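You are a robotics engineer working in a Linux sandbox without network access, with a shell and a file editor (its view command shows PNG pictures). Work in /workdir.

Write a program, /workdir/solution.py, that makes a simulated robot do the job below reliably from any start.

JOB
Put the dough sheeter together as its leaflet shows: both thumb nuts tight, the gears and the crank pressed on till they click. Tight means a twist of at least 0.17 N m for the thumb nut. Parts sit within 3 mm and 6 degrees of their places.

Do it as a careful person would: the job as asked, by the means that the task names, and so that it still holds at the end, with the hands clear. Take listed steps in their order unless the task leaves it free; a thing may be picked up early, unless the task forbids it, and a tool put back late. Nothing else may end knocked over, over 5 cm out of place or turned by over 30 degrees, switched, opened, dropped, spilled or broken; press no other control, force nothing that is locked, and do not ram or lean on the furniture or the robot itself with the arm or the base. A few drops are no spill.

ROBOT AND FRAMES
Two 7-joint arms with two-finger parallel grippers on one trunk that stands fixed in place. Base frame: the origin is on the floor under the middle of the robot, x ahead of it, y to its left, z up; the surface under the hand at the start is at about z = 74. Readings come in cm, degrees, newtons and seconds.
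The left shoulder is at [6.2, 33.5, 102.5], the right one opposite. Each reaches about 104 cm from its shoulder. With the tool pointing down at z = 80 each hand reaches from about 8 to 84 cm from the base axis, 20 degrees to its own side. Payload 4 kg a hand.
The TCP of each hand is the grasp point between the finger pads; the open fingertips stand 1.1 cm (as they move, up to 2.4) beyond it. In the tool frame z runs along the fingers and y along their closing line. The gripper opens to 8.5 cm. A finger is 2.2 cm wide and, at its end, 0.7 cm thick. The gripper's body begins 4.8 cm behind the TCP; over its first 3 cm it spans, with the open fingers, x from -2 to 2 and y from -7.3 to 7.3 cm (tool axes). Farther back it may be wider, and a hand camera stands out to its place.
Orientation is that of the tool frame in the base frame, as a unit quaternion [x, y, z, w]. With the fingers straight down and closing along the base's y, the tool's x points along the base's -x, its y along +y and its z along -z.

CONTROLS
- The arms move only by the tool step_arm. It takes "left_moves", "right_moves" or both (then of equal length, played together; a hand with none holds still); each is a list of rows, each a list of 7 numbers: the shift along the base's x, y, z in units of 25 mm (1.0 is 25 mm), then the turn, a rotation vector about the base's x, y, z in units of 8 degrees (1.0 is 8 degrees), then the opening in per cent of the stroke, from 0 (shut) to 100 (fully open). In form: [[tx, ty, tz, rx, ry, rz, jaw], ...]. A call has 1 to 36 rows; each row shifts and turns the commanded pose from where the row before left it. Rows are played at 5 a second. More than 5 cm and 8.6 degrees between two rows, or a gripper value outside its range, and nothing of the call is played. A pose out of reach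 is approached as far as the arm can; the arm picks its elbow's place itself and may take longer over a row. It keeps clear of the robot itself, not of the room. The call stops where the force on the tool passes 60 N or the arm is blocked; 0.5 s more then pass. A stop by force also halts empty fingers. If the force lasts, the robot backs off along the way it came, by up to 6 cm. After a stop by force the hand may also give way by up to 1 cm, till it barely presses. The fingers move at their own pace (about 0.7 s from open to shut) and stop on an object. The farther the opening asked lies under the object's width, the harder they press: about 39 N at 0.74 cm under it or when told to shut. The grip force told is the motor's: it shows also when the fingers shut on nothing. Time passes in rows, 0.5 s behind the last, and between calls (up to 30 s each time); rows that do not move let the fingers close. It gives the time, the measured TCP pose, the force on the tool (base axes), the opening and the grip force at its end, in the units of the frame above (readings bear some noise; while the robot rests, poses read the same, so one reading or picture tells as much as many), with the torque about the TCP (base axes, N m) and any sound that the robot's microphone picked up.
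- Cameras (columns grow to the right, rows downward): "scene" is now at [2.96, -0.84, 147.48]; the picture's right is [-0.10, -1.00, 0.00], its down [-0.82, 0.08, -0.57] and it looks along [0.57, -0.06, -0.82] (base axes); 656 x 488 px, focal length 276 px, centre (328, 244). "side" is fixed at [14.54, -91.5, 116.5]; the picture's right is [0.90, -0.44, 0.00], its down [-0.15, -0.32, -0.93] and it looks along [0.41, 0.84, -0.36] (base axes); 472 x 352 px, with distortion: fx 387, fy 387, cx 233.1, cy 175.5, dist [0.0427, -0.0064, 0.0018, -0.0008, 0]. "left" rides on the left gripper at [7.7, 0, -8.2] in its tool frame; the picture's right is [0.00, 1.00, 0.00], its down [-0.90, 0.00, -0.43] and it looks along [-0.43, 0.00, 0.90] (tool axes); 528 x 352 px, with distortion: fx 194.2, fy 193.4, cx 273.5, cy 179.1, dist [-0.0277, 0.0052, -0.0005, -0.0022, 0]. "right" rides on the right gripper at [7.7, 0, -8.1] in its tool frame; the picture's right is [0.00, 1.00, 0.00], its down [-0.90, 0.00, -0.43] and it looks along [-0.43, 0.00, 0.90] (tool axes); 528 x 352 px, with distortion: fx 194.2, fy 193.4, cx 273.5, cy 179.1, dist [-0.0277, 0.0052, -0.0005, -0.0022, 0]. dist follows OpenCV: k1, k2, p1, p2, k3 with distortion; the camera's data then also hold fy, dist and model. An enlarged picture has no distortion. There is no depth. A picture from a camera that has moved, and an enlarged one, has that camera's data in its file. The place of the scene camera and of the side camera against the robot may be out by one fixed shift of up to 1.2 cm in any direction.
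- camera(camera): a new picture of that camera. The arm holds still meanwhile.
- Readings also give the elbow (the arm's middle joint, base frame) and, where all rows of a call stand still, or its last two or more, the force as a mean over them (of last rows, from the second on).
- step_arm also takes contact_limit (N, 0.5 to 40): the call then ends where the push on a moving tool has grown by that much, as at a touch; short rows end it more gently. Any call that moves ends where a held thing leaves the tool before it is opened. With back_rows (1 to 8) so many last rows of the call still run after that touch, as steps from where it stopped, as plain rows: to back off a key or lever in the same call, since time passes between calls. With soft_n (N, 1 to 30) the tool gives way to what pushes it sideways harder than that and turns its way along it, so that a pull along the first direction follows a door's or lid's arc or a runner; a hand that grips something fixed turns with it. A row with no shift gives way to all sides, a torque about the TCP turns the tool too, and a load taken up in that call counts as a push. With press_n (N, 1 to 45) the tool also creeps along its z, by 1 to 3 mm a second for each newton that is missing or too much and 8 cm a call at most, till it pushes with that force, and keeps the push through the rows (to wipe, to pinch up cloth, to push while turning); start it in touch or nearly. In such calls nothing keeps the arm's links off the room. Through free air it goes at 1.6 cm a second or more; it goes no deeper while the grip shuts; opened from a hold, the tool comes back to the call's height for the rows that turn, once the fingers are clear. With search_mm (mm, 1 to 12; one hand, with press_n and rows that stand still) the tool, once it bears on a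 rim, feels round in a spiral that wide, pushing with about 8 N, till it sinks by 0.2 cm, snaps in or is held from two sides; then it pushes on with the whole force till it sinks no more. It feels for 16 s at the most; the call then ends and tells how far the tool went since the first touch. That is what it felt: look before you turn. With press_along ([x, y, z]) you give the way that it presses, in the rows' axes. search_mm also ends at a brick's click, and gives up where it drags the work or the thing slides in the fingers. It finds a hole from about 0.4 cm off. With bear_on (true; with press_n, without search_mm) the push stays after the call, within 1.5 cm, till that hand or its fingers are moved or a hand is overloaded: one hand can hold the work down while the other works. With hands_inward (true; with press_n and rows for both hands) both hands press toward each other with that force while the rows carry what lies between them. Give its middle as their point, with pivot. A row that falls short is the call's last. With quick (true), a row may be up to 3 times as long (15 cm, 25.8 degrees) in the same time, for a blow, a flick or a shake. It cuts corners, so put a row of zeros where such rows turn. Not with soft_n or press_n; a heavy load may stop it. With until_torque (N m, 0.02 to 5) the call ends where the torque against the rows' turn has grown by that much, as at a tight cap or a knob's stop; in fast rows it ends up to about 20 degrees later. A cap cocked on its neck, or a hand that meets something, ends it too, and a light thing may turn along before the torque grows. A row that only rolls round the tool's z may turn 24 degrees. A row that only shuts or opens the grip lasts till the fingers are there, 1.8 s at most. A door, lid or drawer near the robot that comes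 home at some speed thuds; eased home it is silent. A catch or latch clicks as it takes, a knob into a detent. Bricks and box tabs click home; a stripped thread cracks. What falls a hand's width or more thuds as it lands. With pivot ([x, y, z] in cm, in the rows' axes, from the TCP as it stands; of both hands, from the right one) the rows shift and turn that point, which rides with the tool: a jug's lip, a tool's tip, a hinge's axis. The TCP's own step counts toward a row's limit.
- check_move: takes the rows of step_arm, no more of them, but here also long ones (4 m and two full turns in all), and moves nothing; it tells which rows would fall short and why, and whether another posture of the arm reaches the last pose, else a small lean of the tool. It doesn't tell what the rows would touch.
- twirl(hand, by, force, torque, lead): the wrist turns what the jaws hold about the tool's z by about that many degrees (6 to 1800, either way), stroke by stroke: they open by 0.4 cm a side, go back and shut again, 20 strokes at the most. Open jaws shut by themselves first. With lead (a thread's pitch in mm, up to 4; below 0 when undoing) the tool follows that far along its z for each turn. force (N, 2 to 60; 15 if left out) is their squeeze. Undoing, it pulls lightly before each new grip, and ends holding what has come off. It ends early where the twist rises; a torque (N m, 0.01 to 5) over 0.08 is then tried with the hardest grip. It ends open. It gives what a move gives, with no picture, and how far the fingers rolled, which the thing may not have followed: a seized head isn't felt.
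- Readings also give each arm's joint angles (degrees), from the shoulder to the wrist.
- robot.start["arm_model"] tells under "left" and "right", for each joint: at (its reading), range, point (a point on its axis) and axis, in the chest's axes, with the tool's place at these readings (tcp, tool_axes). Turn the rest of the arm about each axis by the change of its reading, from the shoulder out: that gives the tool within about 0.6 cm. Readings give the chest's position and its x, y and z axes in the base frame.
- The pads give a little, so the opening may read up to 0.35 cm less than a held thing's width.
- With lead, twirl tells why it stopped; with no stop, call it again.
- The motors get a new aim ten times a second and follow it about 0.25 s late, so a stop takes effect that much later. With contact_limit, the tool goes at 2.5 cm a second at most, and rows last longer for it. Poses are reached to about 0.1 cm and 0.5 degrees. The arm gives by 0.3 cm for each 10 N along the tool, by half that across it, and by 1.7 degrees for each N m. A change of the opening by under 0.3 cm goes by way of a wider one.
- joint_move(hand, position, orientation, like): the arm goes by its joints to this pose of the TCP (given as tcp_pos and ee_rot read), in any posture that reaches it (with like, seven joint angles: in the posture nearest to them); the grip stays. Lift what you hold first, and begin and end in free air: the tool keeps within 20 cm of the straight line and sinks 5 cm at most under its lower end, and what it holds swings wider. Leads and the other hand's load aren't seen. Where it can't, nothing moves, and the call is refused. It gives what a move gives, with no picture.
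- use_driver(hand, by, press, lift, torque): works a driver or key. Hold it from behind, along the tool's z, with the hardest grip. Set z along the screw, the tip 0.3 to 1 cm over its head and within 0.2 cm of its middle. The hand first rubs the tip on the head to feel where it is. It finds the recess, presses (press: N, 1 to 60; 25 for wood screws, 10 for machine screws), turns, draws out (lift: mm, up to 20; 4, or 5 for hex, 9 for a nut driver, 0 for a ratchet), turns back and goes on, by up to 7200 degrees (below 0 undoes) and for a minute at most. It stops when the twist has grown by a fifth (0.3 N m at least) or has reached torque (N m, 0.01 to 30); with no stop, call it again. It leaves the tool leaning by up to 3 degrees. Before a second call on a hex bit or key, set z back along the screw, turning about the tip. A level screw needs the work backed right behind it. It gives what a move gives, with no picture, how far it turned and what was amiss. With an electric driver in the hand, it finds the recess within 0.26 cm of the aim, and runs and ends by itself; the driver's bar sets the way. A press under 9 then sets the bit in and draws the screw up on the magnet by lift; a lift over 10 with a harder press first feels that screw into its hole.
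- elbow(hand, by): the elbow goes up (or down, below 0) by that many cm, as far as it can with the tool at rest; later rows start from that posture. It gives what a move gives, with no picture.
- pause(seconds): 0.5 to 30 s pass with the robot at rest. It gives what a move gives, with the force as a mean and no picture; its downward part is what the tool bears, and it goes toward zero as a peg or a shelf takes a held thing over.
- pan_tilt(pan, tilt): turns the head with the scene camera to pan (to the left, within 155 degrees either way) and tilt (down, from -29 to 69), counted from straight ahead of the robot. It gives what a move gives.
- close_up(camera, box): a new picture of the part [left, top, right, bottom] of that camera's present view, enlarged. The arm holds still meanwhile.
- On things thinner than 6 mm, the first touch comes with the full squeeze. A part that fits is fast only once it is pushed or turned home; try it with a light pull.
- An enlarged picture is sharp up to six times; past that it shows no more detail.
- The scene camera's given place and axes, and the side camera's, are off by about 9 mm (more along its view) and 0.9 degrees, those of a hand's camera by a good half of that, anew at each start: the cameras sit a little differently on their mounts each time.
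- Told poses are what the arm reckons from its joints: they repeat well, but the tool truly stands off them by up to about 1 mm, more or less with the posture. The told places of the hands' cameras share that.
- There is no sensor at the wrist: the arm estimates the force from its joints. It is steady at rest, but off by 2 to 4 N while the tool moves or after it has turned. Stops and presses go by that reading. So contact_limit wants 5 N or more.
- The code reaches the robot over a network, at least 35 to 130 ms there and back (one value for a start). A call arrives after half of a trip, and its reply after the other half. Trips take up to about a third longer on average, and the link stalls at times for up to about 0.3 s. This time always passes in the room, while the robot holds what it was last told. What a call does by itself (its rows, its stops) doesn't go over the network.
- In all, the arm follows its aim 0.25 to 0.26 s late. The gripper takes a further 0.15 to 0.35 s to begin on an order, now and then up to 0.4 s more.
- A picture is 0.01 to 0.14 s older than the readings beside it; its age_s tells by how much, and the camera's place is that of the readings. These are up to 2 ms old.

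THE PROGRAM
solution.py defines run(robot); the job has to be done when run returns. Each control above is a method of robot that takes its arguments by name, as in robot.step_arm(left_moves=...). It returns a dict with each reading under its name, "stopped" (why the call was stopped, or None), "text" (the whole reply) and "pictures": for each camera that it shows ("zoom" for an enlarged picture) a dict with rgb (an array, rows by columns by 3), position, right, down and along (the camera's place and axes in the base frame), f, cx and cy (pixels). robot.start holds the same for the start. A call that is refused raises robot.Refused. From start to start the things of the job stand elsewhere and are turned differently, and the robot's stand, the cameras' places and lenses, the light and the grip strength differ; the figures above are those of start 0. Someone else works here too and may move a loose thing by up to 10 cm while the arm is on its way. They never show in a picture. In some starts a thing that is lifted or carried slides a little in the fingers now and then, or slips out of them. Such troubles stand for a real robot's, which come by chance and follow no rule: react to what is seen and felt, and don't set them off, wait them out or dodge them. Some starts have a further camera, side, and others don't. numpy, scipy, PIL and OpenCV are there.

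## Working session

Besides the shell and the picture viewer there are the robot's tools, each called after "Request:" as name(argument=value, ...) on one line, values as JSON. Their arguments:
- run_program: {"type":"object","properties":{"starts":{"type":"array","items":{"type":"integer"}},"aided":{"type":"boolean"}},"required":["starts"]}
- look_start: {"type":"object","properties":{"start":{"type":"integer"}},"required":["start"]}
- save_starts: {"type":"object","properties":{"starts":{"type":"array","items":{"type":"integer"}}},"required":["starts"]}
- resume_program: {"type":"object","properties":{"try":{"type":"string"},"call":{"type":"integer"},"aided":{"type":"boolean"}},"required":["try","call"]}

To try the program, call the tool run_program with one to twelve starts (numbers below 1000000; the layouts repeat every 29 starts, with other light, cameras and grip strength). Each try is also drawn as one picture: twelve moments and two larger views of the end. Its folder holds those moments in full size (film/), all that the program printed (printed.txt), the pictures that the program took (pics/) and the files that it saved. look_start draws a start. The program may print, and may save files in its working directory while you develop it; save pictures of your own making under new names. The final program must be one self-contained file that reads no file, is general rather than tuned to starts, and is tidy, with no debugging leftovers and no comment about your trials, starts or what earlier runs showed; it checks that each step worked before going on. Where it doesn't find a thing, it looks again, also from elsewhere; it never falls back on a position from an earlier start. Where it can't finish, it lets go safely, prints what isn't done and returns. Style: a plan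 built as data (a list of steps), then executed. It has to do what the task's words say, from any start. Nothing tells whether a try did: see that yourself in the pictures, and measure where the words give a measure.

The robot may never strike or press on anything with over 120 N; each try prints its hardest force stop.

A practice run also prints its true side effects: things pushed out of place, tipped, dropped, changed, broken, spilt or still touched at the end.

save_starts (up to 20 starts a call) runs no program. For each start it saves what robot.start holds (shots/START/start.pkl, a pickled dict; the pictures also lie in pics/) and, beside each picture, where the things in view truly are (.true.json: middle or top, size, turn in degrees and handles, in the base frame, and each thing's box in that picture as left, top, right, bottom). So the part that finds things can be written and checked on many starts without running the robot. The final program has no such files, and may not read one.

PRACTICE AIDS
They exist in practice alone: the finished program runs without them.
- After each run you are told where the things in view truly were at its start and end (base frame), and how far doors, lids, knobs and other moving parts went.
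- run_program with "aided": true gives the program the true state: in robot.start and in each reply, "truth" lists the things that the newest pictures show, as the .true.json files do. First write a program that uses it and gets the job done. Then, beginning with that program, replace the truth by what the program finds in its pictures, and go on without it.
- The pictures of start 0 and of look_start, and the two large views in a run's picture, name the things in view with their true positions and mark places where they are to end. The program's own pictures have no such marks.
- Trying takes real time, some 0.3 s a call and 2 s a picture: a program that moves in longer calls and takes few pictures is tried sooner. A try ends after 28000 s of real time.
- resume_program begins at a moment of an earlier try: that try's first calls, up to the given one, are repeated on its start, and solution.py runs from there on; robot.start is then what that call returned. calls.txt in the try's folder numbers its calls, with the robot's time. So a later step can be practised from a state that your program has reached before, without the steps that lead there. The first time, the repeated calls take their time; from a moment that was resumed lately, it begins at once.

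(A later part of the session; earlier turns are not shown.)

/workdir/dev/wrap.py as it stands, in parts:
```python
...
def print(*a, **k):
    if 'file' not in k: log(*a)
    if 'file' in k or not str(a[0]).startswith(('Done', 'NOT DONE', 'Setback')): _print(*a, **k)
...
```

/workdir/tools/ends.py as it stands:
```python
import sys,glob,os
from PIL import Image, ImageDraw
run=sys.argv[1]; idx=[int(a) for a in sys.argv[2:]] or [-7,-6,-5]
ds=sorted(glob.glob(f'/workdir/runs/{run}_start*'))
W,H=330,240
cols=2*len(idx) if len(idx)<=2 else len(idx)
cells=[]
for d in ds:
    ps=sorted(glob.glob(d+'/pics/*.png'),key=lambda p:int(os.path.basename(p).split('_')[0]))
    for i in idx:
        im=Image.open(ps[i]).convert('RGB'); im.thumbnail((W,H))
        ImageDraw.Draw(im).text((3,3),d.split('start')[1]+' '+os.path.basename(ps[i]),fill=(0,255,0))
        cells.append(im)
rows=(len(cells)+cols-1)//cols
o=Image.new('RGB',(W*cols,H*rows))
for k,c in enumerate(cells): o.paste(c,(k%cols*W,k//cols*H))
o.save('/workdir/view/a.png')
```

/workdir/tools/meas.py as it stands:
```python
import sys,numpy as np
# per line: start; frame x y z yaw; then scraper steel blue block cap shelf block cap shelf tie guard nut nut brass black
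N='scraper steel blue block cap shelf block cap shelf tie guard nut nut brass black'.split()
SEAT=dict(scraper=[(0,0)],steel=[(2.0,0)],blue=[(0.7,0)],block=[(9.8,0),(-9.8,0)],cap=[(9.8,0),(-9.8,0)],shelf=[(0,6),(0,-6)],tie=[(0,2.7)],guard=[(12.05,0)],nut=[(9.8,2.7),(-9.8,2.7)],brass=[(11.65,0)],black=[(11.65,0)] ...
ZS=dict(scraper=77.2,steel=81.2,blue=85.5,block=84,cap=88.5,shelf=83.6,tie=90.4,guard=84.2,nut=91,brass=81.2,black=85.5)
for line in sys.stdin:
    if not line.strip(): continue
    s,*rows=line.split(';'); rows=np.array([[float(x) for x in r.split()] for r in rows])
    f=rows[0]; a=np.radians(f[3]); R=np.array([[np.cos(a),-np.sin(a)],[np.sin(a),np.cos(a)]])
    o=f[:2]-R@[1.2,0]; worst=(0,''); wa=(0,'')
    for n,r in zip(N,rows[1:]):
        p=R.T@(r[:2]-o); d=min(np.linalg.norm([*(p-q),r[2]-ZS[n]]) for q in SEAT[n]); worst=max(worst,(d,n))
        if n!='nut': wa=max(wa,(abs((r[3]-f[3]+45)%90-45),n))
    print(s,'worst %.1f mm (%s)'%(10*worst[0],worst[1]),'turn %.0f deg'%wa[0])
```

View /workdir/view/b.png

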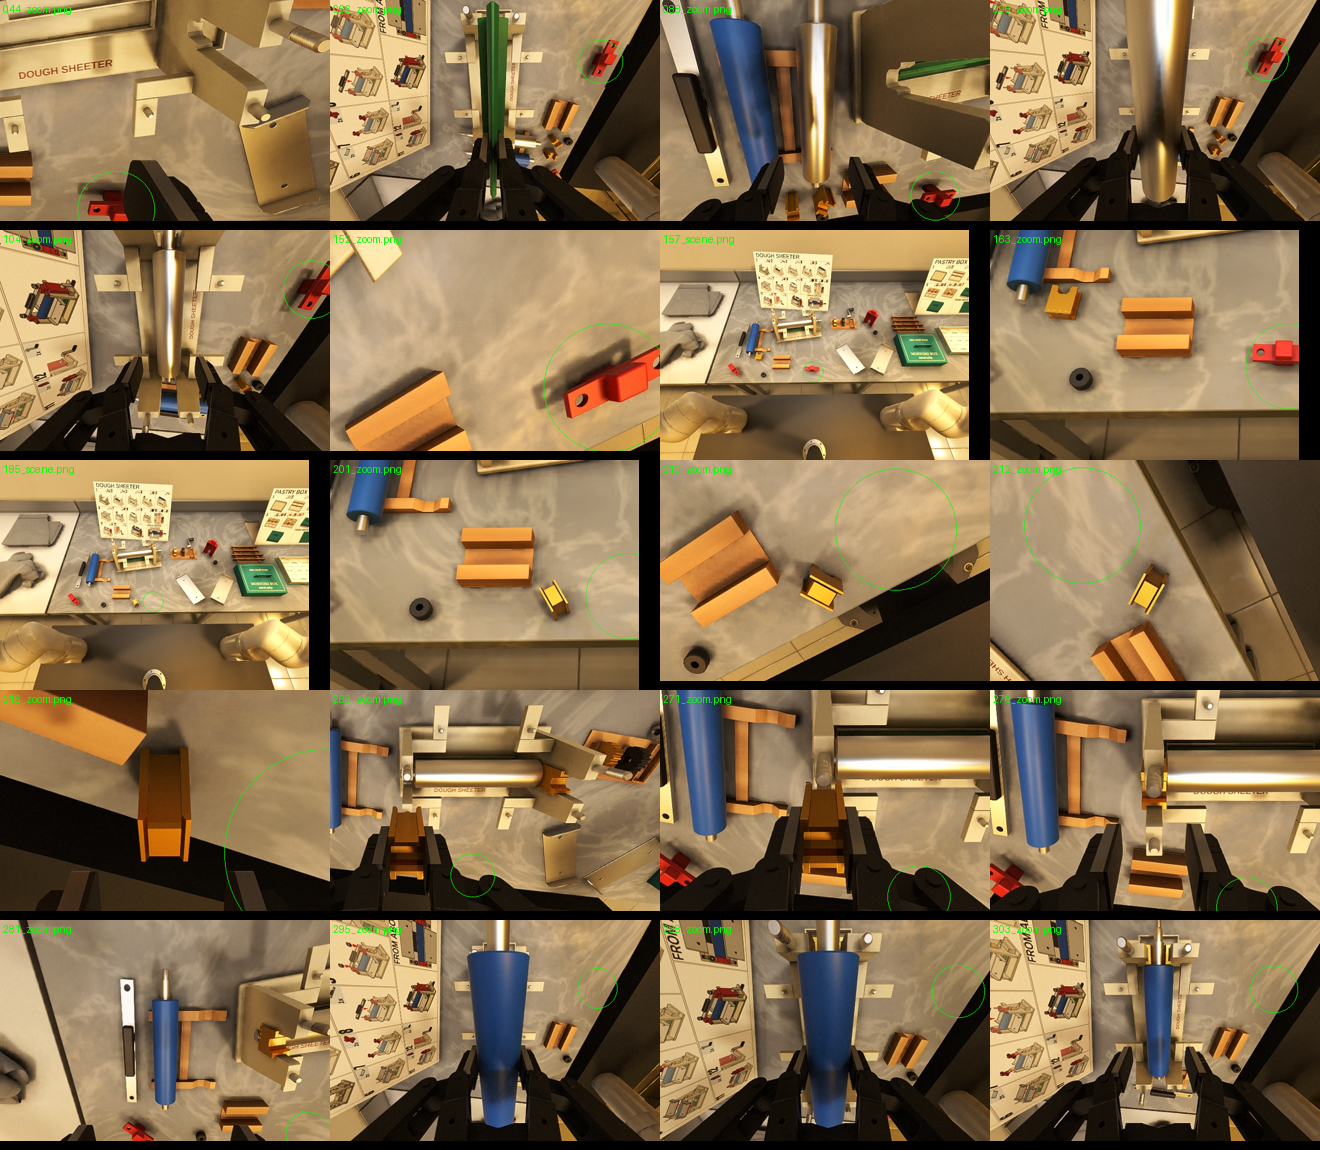

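Request:
run_program(starts=[129,130,131,145])

```text
start 129: the program ran to its end; ended at 1368 s after 578 calls; force stops 0; side effects: none; picture: runs/049_start129/film.png
truly, at the start (base frame, cm): sheeter frame middle [57.8, -3.1, 82.9], turned -90.0 degrees; roller scraper middle [46.8, 40.1, 75.8], turned 145.0 degrees; steel roller middle [57.5, 15.5, 76.5], turned -90.0 degrees; blue roller middle [56.3, 22.5, 76.5], turned -90.0 degrees; bearing block middle [59.0, -31.3, 75.8], turned 33.0 degrees; bearing cap middle [40.3, 20.1, 76.2], turned 161.0 degrees; feed shelf middle [43.0, -31.5, 75.0], turned -2.0 degrees; bearing block middle [36.0, -20.6, 75.8], turned 118.0 degrees; bearing cap middle [39.3, -2.8, 76.2], turned 38.0 degrees; feed shelf middle [48.4, -45.5, 75.0], turned 163.0 degrees; tie bar middle [54.0, 30.1, 75.1], turned 2.0 degrees; gear guard middle [46.6, -20.5, 80.2], turned -64.0 degrees; thumb nut middle [44.6, -13.6, 74.9], turned -71.0 degrees; thumb nut middle [53.4, -20.8, 74.9], turned -128.0 degrees; brass gear middle [66.6, -22.6, 76.5], turned -180.0 degrees; black gear middle [66.6, -27.4, 76.5], turned -180.0 degrees
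truly, at the end (base frame, cm): sheeter frame middle [57.8, -3.2, 82.9], turned -90.0 degrees; roller scraper middle [57.9, -2.0, 77.2], turned 90.0 degrees; steel roller middle [57.8, -3.9, 81.2], turned -180.0 degrees; blue roller middle [57.8, -2.7, 85.5], turned -180.0 degrees; bearing block middle [57.9, 7.9, 84.0], turned 90.0 degrees; bearing cap middle [57.9, -11.8, 88.5], turned 90.0 degrees; feed shelf middle [63.9, -2.0, 83.6], turned -90.0 degrees; bearing block middle [57.9, -11.8, 84.0], turned 90.0 degrees; bearing cap middle [57.9, 7.8, 88.5], turned -90.0 degrees; feed shelf middle [51.9, -1.9, 83.6], turned 89.0 degrees; tie bar middle [60.6, -1.9, 90.4], turned -90.0 degrees; gear guard middle [57.9, -14.0, 84.2], turned -90.0 degrees; thumb nut middle [60.6, -11.7, 91.0], turned -127.0 degrees; thumb nut middle [60.5, 7.9, 91.0], turned 136.0 degrees; brass gear middle [57.8, -13.6, 81.2], turned -180.0 degrees; black gear middle [57.9, -13.6, 85.5], turned -180.0 degrees
Done: find the frame and the parts
Done: have the frame within reach
Done: make room round the frame
Done: lay the scraper in the base's channel
Done: lay the steel roller in the lower slots
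Done: slide a bearing block in at the gear end
Done: slide a bearing block in at the plain end
Done: lay the blue roller on the blocks
Done: set a feed shelf on the pins of the studs' side
Done: set a feed shelf on the pins of the other side
Done: set a bearing cap on the gear end
Done: set a bearing cap on the plain end
Done: lay the tie bar over the studs
Done: put a thumb nut on the gear end's stud
Done: screw the gear end's thumb nut tight
Done: put a thumb nut on the plain end's stud
Done: screw the plain end's thumb nut tight
Done: press the brass gear on the steel roller
Done: press the black gear on the blue roller
Done: stand the gear guard in its pocket
Setback (press the crank on the steel roller): the fingers met something on the way to the crank
Done: press the crank on the steel roller
Done: see that the shelves and the guard still sit

start 130: the program ran to its end; ended at 1213 s after 507 calls; force stops 0; side effects: none; picture: runs/049_start130/film.png
truly, at the start (base frame, cm): sheeter frame middle [54.7, 13.0, 82.9], turned -86.0 degrees; roller scraper middle [37.9, 50.0, 75.8], turned 3.0 degrees; steel roller middle [52.6, 30.5, 76.5], turned -90.0 degrees; blue roller middle [51.3, 37.5, 76.5], turned -90.0 degrees; bearing block middle [30.8, 31.4, 75.8], turned 143.0 degrees; bearing cap middle [30.8, 24.4, 76.3], turned -102.0 degrees; feed shelf middle [43.7, -18.5, 75.0], turned -1.0 degrees; bearing block middle [35.9, 36.2, 75.8], turned -136.0 degrees; bearing cap middle [33.8, 6.2, 76.2], turned -137.0 degrees; feed shelf middle [37.6, -31.1, 75.0], turned -32.0 degrees; tie bar middle [49.5, 43.4, 75.1], turned 2.0 degrees; gear guard middle [74.3, -18.5, 80.2], turned 162.0 degrees; thumb nut middle [41.9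, 2.8, 74.9], turned 107.0 degrees; thumb nut middle [52.3, -10.5, 74.9], turned -103.0 degrees; brass gear middle [61.6, -7.6, 76.5], turned 180.0 degrees; black gear middle [61.6, -12.4, 76.5], turned 180.0 degrees
truly, at the end (base frame, cm): sheeter frame middle [54.7, 13.0, 82.9], turned -86.0 degrees; roller scraper middle [54.6, 14.2, 77.2], turned -86.0 degrees; steel roller middle [54.7, 12.2, 81.2], turned -176.0 degrees; blue roller middle [54.7, 13.4, 85.5], turned -176.0 degrees; bearing block middle [54.0, 24.0, 84.0], turned -86.0 degrees; bearing cap middle [54.0, 24.0, 88.5], turned -86.0 degrees; feed shelf middle [60.6, 14.5, 83.6], turned 93.0 degrees; bearing block middle [55.2, 4.4, 84.0], turned -86.0 degrees; bearing cap middle [55.3, 4.3, 88.5], turned -86.0 degrees; feed shelf middle [48.7, 13.8, 83.6], turned 94.0 degrees; tie bar middle [57.4, 14.4, 90.4], turned -86.0 degrees; gear guard middle [55.4, 2.1, 84.2], turned -87.0 degrees; thumb nut middle [56.7, 24.1, 91.0], turned 160.0 degrees; thumb nut middle [57.9, 4.5, 91.0], turned -105.0 degrees; brass gear middle [55.3, 2.5, 81.2], turned -176.0 degrees; black gear middle [55.4, 2.6, 85.5], turned -176.0 degrees
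Done: find the frame and the parts
Done: have the frame within reach
Done: make room round the frame
Done: lay the scraper in the base's channel
Done: lay the steel roller in the lower slots
Done: slide a bearing block in at the gear end
Done: slide a bearing block in at the plain end
Done: lay the blue roller on the blocks
Done: set a feed shelf on the pins of the studs' side
Done: set a feed shelf on the pins of the other side
Done: set a bearing cap on the gear end
Done: set a bearing cap on the plain end
Done: lay the tie bar over the studs
Done: put a thumb nut on the gear end's stud
Done: screw the gear end's thumb nut tight
Done: put a thumb nut on the plain end's stud
Done: screw the plain end's thumb nut tight
Done: press the brass gear on the steel roller
Done: press the black gear on the blue roller
Done: stand the gear guard in its pocket
Done: press the crank on the steel roller
Done: see that the shelves and the guard still sit

start 131: the program ran to its end; ended at 1164 s after 476 calls; force stops 0; side effects: none; picture: runs/049_start131/film.png
truly, at the start (base frame, cm): sheeter frame middle [58.1, 2.4, 82.9], turned -86.0 degrees; roller scraper middle [53.1, 44.1, 75.8], turned 158.0 degrees; steel roller middle [52.5, 20.5, 76.5], turned -90.0 degrees; blue roller middle [51.3, 27.5, 76.5], turned -90.0 degrees; bearing block middle [30.8, -3.5, 75.8], turned 142.0 degrees; bearing cap middle [30.2, 13.1, 76.3], turned 89.0 degrees; feed shelf middle [46.0, -20.3, 75.0], turned -176.0 degrees; bearing block middle [36.5, 0.7, 75.8], turned 115.0 degrees; bearing cap middle [42.5, -12.3, 76.2], turned -66.0 degrees; feed shelf middle [39.2, -38.2, 75.0], turned 28.0 degrees; tie bar middle [34.7, 29.3, 75.1], turned 96.0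 degrees; gear guard middle [73.8, -26.1, 80.2], turned -126.0 degrees; thumb nut middle [43.0, -1.5, 74.9], turned -117.0 degrees; thumb nut middle [38.8, -6.4, 74.9], turned 89.0 degrees; brass gear middle [61.6, -17.6, 76.5], turned -180.0 degrees; black gear middle [61.6, -22.4, 76.5], turned -180.0 degrees
truly, at the end (base frame, cm): sheeter frame middle [58.1, 2.4, 82.9], turned -86.0 degrees; roller scraper middle [58.0, 3.6, 77.2], turned 93.0 degrees; steel roller middle [58.2, 1.6, 81.2], turned -176.0 degrees; blue roller middle [58.1, 2.9, 85.5], turned -176.0 degrees; bearing block middle [57.4, 13.4, 84.0], turned -86.0 degrees; bearing cap middle [57.3, 13.4, 88.5], turned -86.0 degrees; feed shelf middle [64.0, 4.0, 83.6], turned 94.0 degrees; bearing block middle [58.6, -6.2, 84.0], turned 94.0 degrees; bearing cap middle [58.7, -6.2, 88.5], turned -86.0 degrees; feed shelf middle [52.0, 3.2, 83.6], turned 94.0 degrees; tie bar middle [60.7, 3.7, 90.4], turned 94.0 degrees; gear guard middle [58.8, -8.5, 84.2], turned -86.0 degrees; thumb nut middle [60.1, 13.6, 91.0], turned -167.0 degrees; thumb nut middle [61.3, -6.0, 91.0], turned 78.0 degrees; brass gear middle [58.8, -8.0, 81.2], turned -176.0 degrees; black gear middle [58.7, -8.0, 85.5], turned -176.0 degrees
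Done: find the frame and the parts
Done: have the frame within reach
Done: make room round the frame
Done: lay the scraper in the base's channel
Done: lay the steel roller in the lower slots
Done: slide a bearing block in at the gear end
Done: slide a bearing block in at the plain end
Done: lay the blue roller on the blocks
Done: set a feed shelf on the pins of the studs' side
Done: set a feed shelf on the pins of the other side
Done: set a bearing cap on the gear end
Done: set a bearing cap on the plain end
Done: lay the tie bar over the studs
Done: put a thumb nut on the gear end's stud
Done: screw the gear end's thumb nut tight
Done: put a thumb nut on the plain end's stud
Done: screw the plain end's thumb nut tight
Done: press the brass gear on the steel roller
Done: press the black gear on the blue roller
Done: stand the gear guard in its pocket
Done: press the crank on the steel roller
Done: see that the shelves and the guard still sit

start 145: the program ran to its end; ended at 1604 s after 695 calls; force stops 0; side effects: none; picture: runs/049_start145/film.png
truly, at the start (base frame, cm): sheeter frame middle [54.0, -8.3, 82.9], turned -2.0 degrees; roller scraper middle [42.0, 37.3, 75.8], turned 27.0 degrees; steel roller middle [52.6, 15.5, 76.5], turned -90.0 degrees; blue roller middle [51.3, 22.5, 76.5], turned -90.0 degrees; bearing block middle [31.3, -13.9, 75.8], turned -113.0 degrees; bearing cap middle [33.7, 0.0, 76.4], turned -170.0 degrees; feed shelf middle [47.8, -30.8, 75.0], turned -10.0 degrees; bearing block middle [37.8, -19.3, 75.8], turned 143.0 degrees; bearing cap middle [29.2, 0.3, 76.2], turned 1.0 degrees; feed shelf middle [37.8, -42.9, 75.0], turned -7.0 degrees; tie bar middle [38.2, 27.7, 75.1], turned -3.0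 degrees; gear guard middle [74.3, -42.7, 80.2], turned -133.0 degrees; thumb nut middle [44.3, -21.7, 74.9], turned 162.0 degrees; thumb nut middle [32.6, -28.1, 74.9], turned 17.0 degrees; brass gear middle [61.6, -22.6, 76.5], turned 180.0 degrees; black gear middle [61.6, -27.4, 76.5], turned 180.0 degrees
truly, at the end (base frame, cm): sheeter frame middle [47.2, -8.0, 82.9], turned -3.0 degrees; roller scraper middle [46.1, -8.0, 77.2], turned -3.0 degrees; steel roller middle [48.0, -8.0, 81.2], turned 87.0 degrees; blue roller middle [46.7, -8.0, 85.5], turned -93.0 degrees; bearing block middle [55.8, -8.5, 84.0], turned 177.0 degrees; bearing cap middle [36.2, -7.4, 88.5], turned 177.0 degrees; feed shelf middle [46.3, -2.0, 83.6], turned -3.0 degrees; bearing block middle [36.2, -7.4, 84.0], turned 177.0 degrees; bearing cap middle [55.8, -8.5, 88.5], turned -3.0 degrees; feed shelf middle [45.7, -13.9, 83.6], turned -3.0 degrees; tie bar middle [46.1, -5.2, 90.4], turned -3.0 degrees; gear guard middle [58.1, -8.6, 84.2], turned -3.0 degrees; thumb nut middle [55.9, -5.8, 91.0], turned 83.0 degrees; thumb nut middle [36.4, -4.7, 91.0], turned 51.0 degrees; brass gear middle [57.7, -8.6, 81.2], turned -93.0 degrees; black gear middle [57.6, -8.6, 85.5], turned -93.0 degrees
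Done: find the frame and the parts
Done: have the frame within reach
Done: make room round the frame
Done: lay the scraper in the base's channel
Done: lay the steel roller in the lower slots
Done: slide a bearing block in at the gear end
Done: slide a bearing block in at the plain end
Done: lay the blue roller on the blocks
Done: set a feed shelf on the pins of the studs' side
Done: set a feed shelf on the pins of the other side
Done: set a bearing cap on the gear end
Done: set a bearing cap on the plain end
Done: lay the tie bar over the studs
Done: put a thumb nut on the gear end's stud
Done: screw the gear end's thumb nut tight
Setback (put a thumb nut on the plain end's stud): the thumb nut slipped out of the fingers
Done: put a thumb nut on the plain end's stud
Done: screw the plain end's thumb nut tight
Done: press the brass gear on the steel roller
Done: press the black gear on the blue roller
Setback (stand the gear guard in its pocket): the gear guard slipped out of the fingers
Setback (stand the gear guard in its pocket): the gear guard slipped out of the fingers
Done: stand the gear guard in its pocket
Done: press the crank on the steel roller
Done: see that the shelves and the guard still sit
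```

```bash
cd /workdir && cmp solution.py runs/049_start145/solution.py && cmp solution.py runs/048_start123/solution.py && echo same && python3 /tmp/unused.py && (grep -nE "open\(|truth|dbg|pickle|CONFUSE" solution.py || echo "no dev leftovers") && python3 tools/meas.py <<'EOF'
123;52.2 7.1 82.9 -96;52.4 8.3 77.2 84;52.1 6.3 81.2 174;52.2 7.6 85.5 174;53.3 18.1 84 84;53.4 18.0 88.5 84;46.3 8.9 83.6 84;51.4 -1.5 84 -96;51.4 -1.5 88.5 -96;58.3 7.7 83.6 -96;55.0 8.0 90.4 84;51.2 -3.8 84.2 -96;54.0 -1.7 91 0;56.0 17.8 91 0;51.1 -3.3 81.2 174;51.1 -3.2 85.5 174
124;45.5 -2.3 82.9 -92;45.5 -1.0 77.2 -92;45.5 -3.1 81.2 178;45.5 -1.8 85.5 178;45.8 8.8 84 88;45.3 -10.9 88.5 88;51.5 -1.3 83.6 88;45.2 -10.9 84 -92;45.9 8.7 88.5 -92;39.5 -0.9 83.6 88;48.3 -1.2 90.4 88;45.2 -13.1 84.2 -92;47.9 -10.9 91 0;48.5 8.6 91 0;45.2 -12.7 81.2 178;45.1 -12.7 85.5 178
125;44.0 2.8 82.9 -99;44.1 4.0 77.2 -99;43.8 2.1 81.2 171;44.1 3.3 85.5 171;42.6 -5.7 84 81;45.8 13.7 88.5 82;50.1 3.1 83.6 81;45.8 13.7 84 81;42.6 -5.7 88.5 -99;38.3 5.0 83.6 -100;46.9 3.6 90.4 81;42.3 -7.9 84.2 -99;48.4 13.2 91 0;45.3 -6.1 91 0;42.3 -7.5 81.2 171;42.3 -7.5 85.5 171
126;65.8 12.6 82.9 93;65.9 11.3 77.2 92;65.8 13.3 81.2 -177;65.8 12.1 85.5 2;66.3 1.5 84 92;65.4 21.1 88.5 -87;59.9 11.1 83.6 93;65.4 21.2 84 92;66.3 1.5 88.5 -87;71.8 11.6 83.6 93;63.2 11.2 90.4 93;65.3 23.4 84.2 92;63.6 1.4 91 0;62.7 21.0 91 0;65.4 23.0 81.2 3;65.3 23.0 85.5 2
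127;57.5 7.0 82.9 -88;57.5 8.2 77.2 92;57.6 6.2 81.2 -178;57.5 7.5 85.5 -179;57.7 -1.6 84 91;57.3 17.9 88.5 -88;63.6 8.3 83.6 -88;57.2 18.0 84 92;57.8 -1.6 88.5 -89;51.5 8.0 83.6 92;60.2 8.2 90.4 -88;57.9 -3.8 84.2 -89;59.9 18.0 91 0;60.5 -1.5 91 0;57.8 -3.5 81.2 -178;57.7 -3.4 85.5 -179
129;57.8 -3.2 82.9 -90;57.9 -2.0 77.2 90;57.8 -3.9 81.2 180;57.8 -2.7 85.5 180;57.9 7.9 84 90;57.9 -11.8 88.5 90;63.9 -2.0 83.6 -90;57.9 -11.8 84 90;57.9 7.8 88.5 -90;51.9 -1.9 83.6 89;60.6 -1.9 90.4 -90;57.9 -14.0 84.2 -90;60.6 -11.7 91 0;60.5 7.9 91 0;57.8 -13.6 81.2 180;57.9 -13.6 85.5 180
130;54.7 13.0 82.9 -86;54.6 14.2 77.2 -86;54.7 12.2 81.2 -176;54.7 13.4 85.5 -176;54.0 24.0 84 -86;54.0 24.0 88.5 -86;60.6 14.5 83.6 93;55.2 4.4 84 -86;55.3 4.3 88.5 -86;48.7 13.8 83.6 94;57.4 14.4 90.4 -86;55.4 2.1 84.2 -87;56.7 24.1 91 0;57.9 4.5 91 0;55.3 2.5 81.2 -176;55.4 2.6 85.5 -176
131;58.1 2.4 82.9 -86;58.0 3.6 77.2 93;58.2 1.6 81.2 -176;58.1 2.9 85.5 -176;57.4 13.4 84 -86;57.3 13.4 88.5 -86;64.0 4.0 83.6 94;58.6 -6.2 84 94;58.7 -6.2 88.5 -86;52.0 3.2 83.6 94;60.7 3.7 90.4 94;58.8 -8.5 84.2 -86;60.1 13.6 91 0;61.3 -6.0 91 0;58.8 -8.0 81.2 -176;58.7 -8.0 85.5 -176
145;47.2 -8.0 82.9 -3;46.1 -8.0 77.2 -3;48.0 -8.0 81.2 87;46.7 -8.0 85.5 -93;55.8 -8.5 84 177;36.2 -7.4 88.5 177;46.3 -2.0 83.6 -3;36.2 -7.4 84 177;55.8 -8.5 88.5 -3;45.7 -13.9 83.6 -3;46.1 -5.2 90.4 -3;58.1 -8.6 84.2 -3;55.9 -5.8 91 0;36.4 -4.7 91 0;57.7 -8.6 81.2 -93;57.6 -8.6 85.5 -93
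EOF
python3 tools/ends.py '04[89]' -7 -1
```

```text
same
def run 2551
arg survey step 1932
arg bring_near step 2285
arg make_room step 2322
no dev leftovers
123 worst 1.7 mm (guard) turn 0 deg
124 worst 1.4 mm (block) turn 0 deg
125 worst 1.2 mm (steel) turn 1 deg
126 worst 1.5 mm (brass) turn 1 deg
127 worst 2.1 mm (cap) turn 1 deg
129 worst 1.4 mm (nut) turn 1 deg
130 worst 1.5 mm (brass) turn 1 deg
131 worst 1.3 mm (black) turn 1 deg
145 worst 1.2 mm (scraper) turn 0 deg
```

View /workdir/view/a.png

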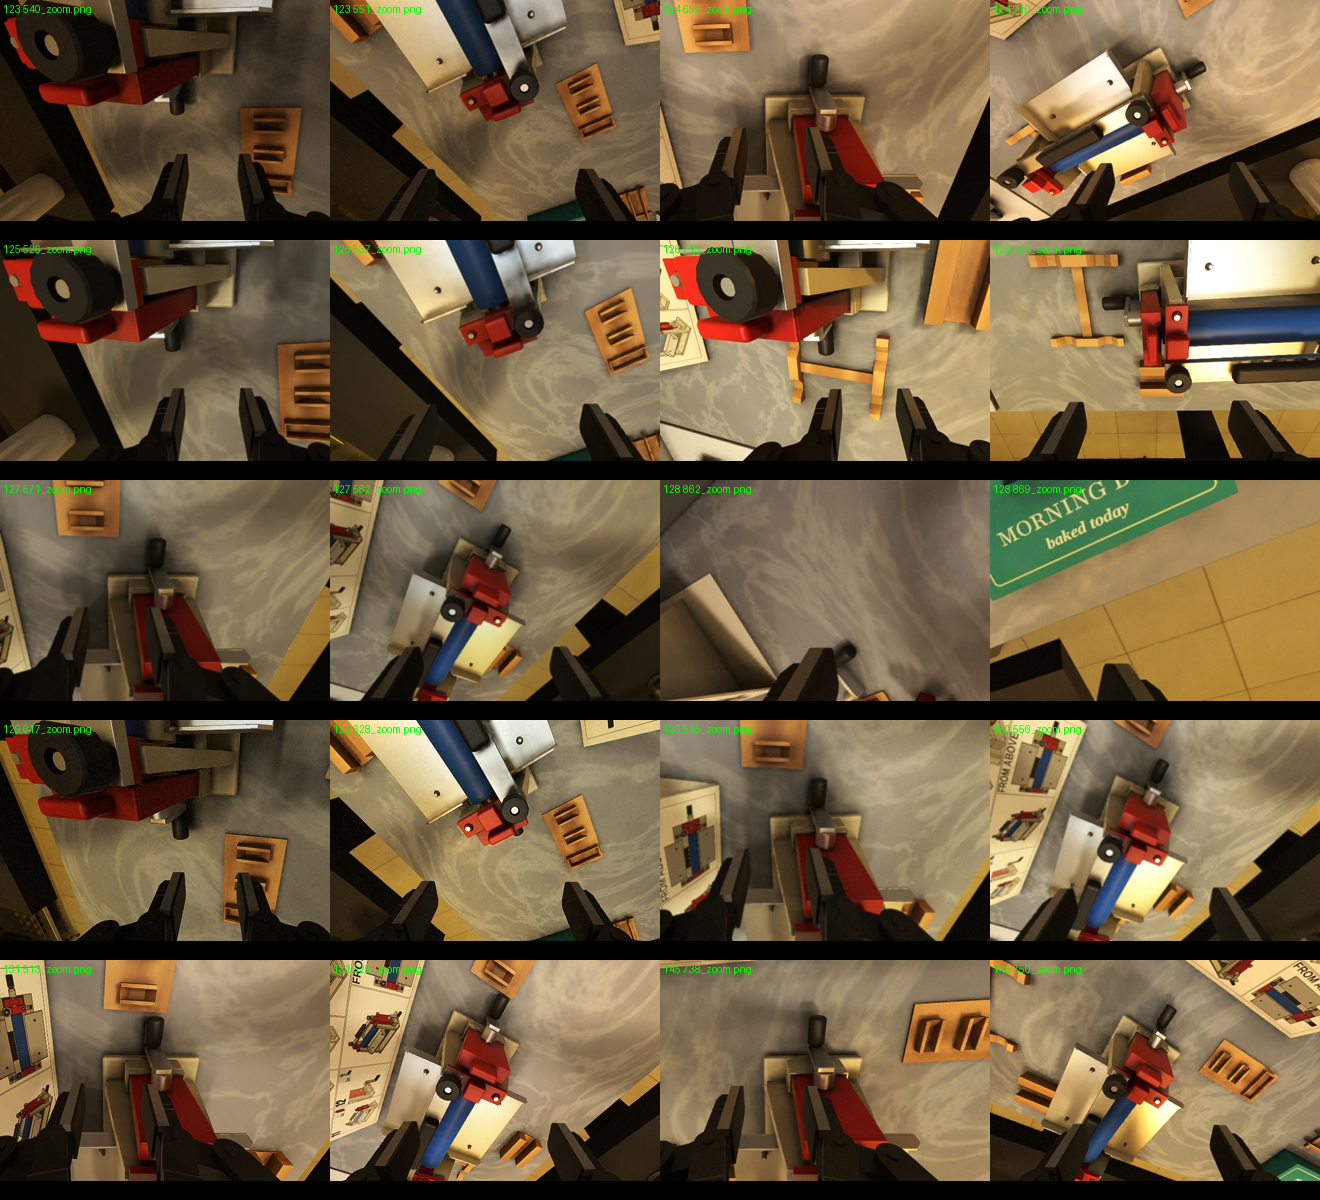

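```bash
cd /workdir && wc -l solution.py && python3 -c "import ast;ast.parse(open('solution.py').read());print('parses')" && grep -n "^def run" solution.py && (grep -nE "open\(|truth|pickle|imwrite|np\.load" solution.py || echo "no file access or truth use")
```

```text
2557 solution.py
parses
2551:def run(robot):
no file access or truth use
```

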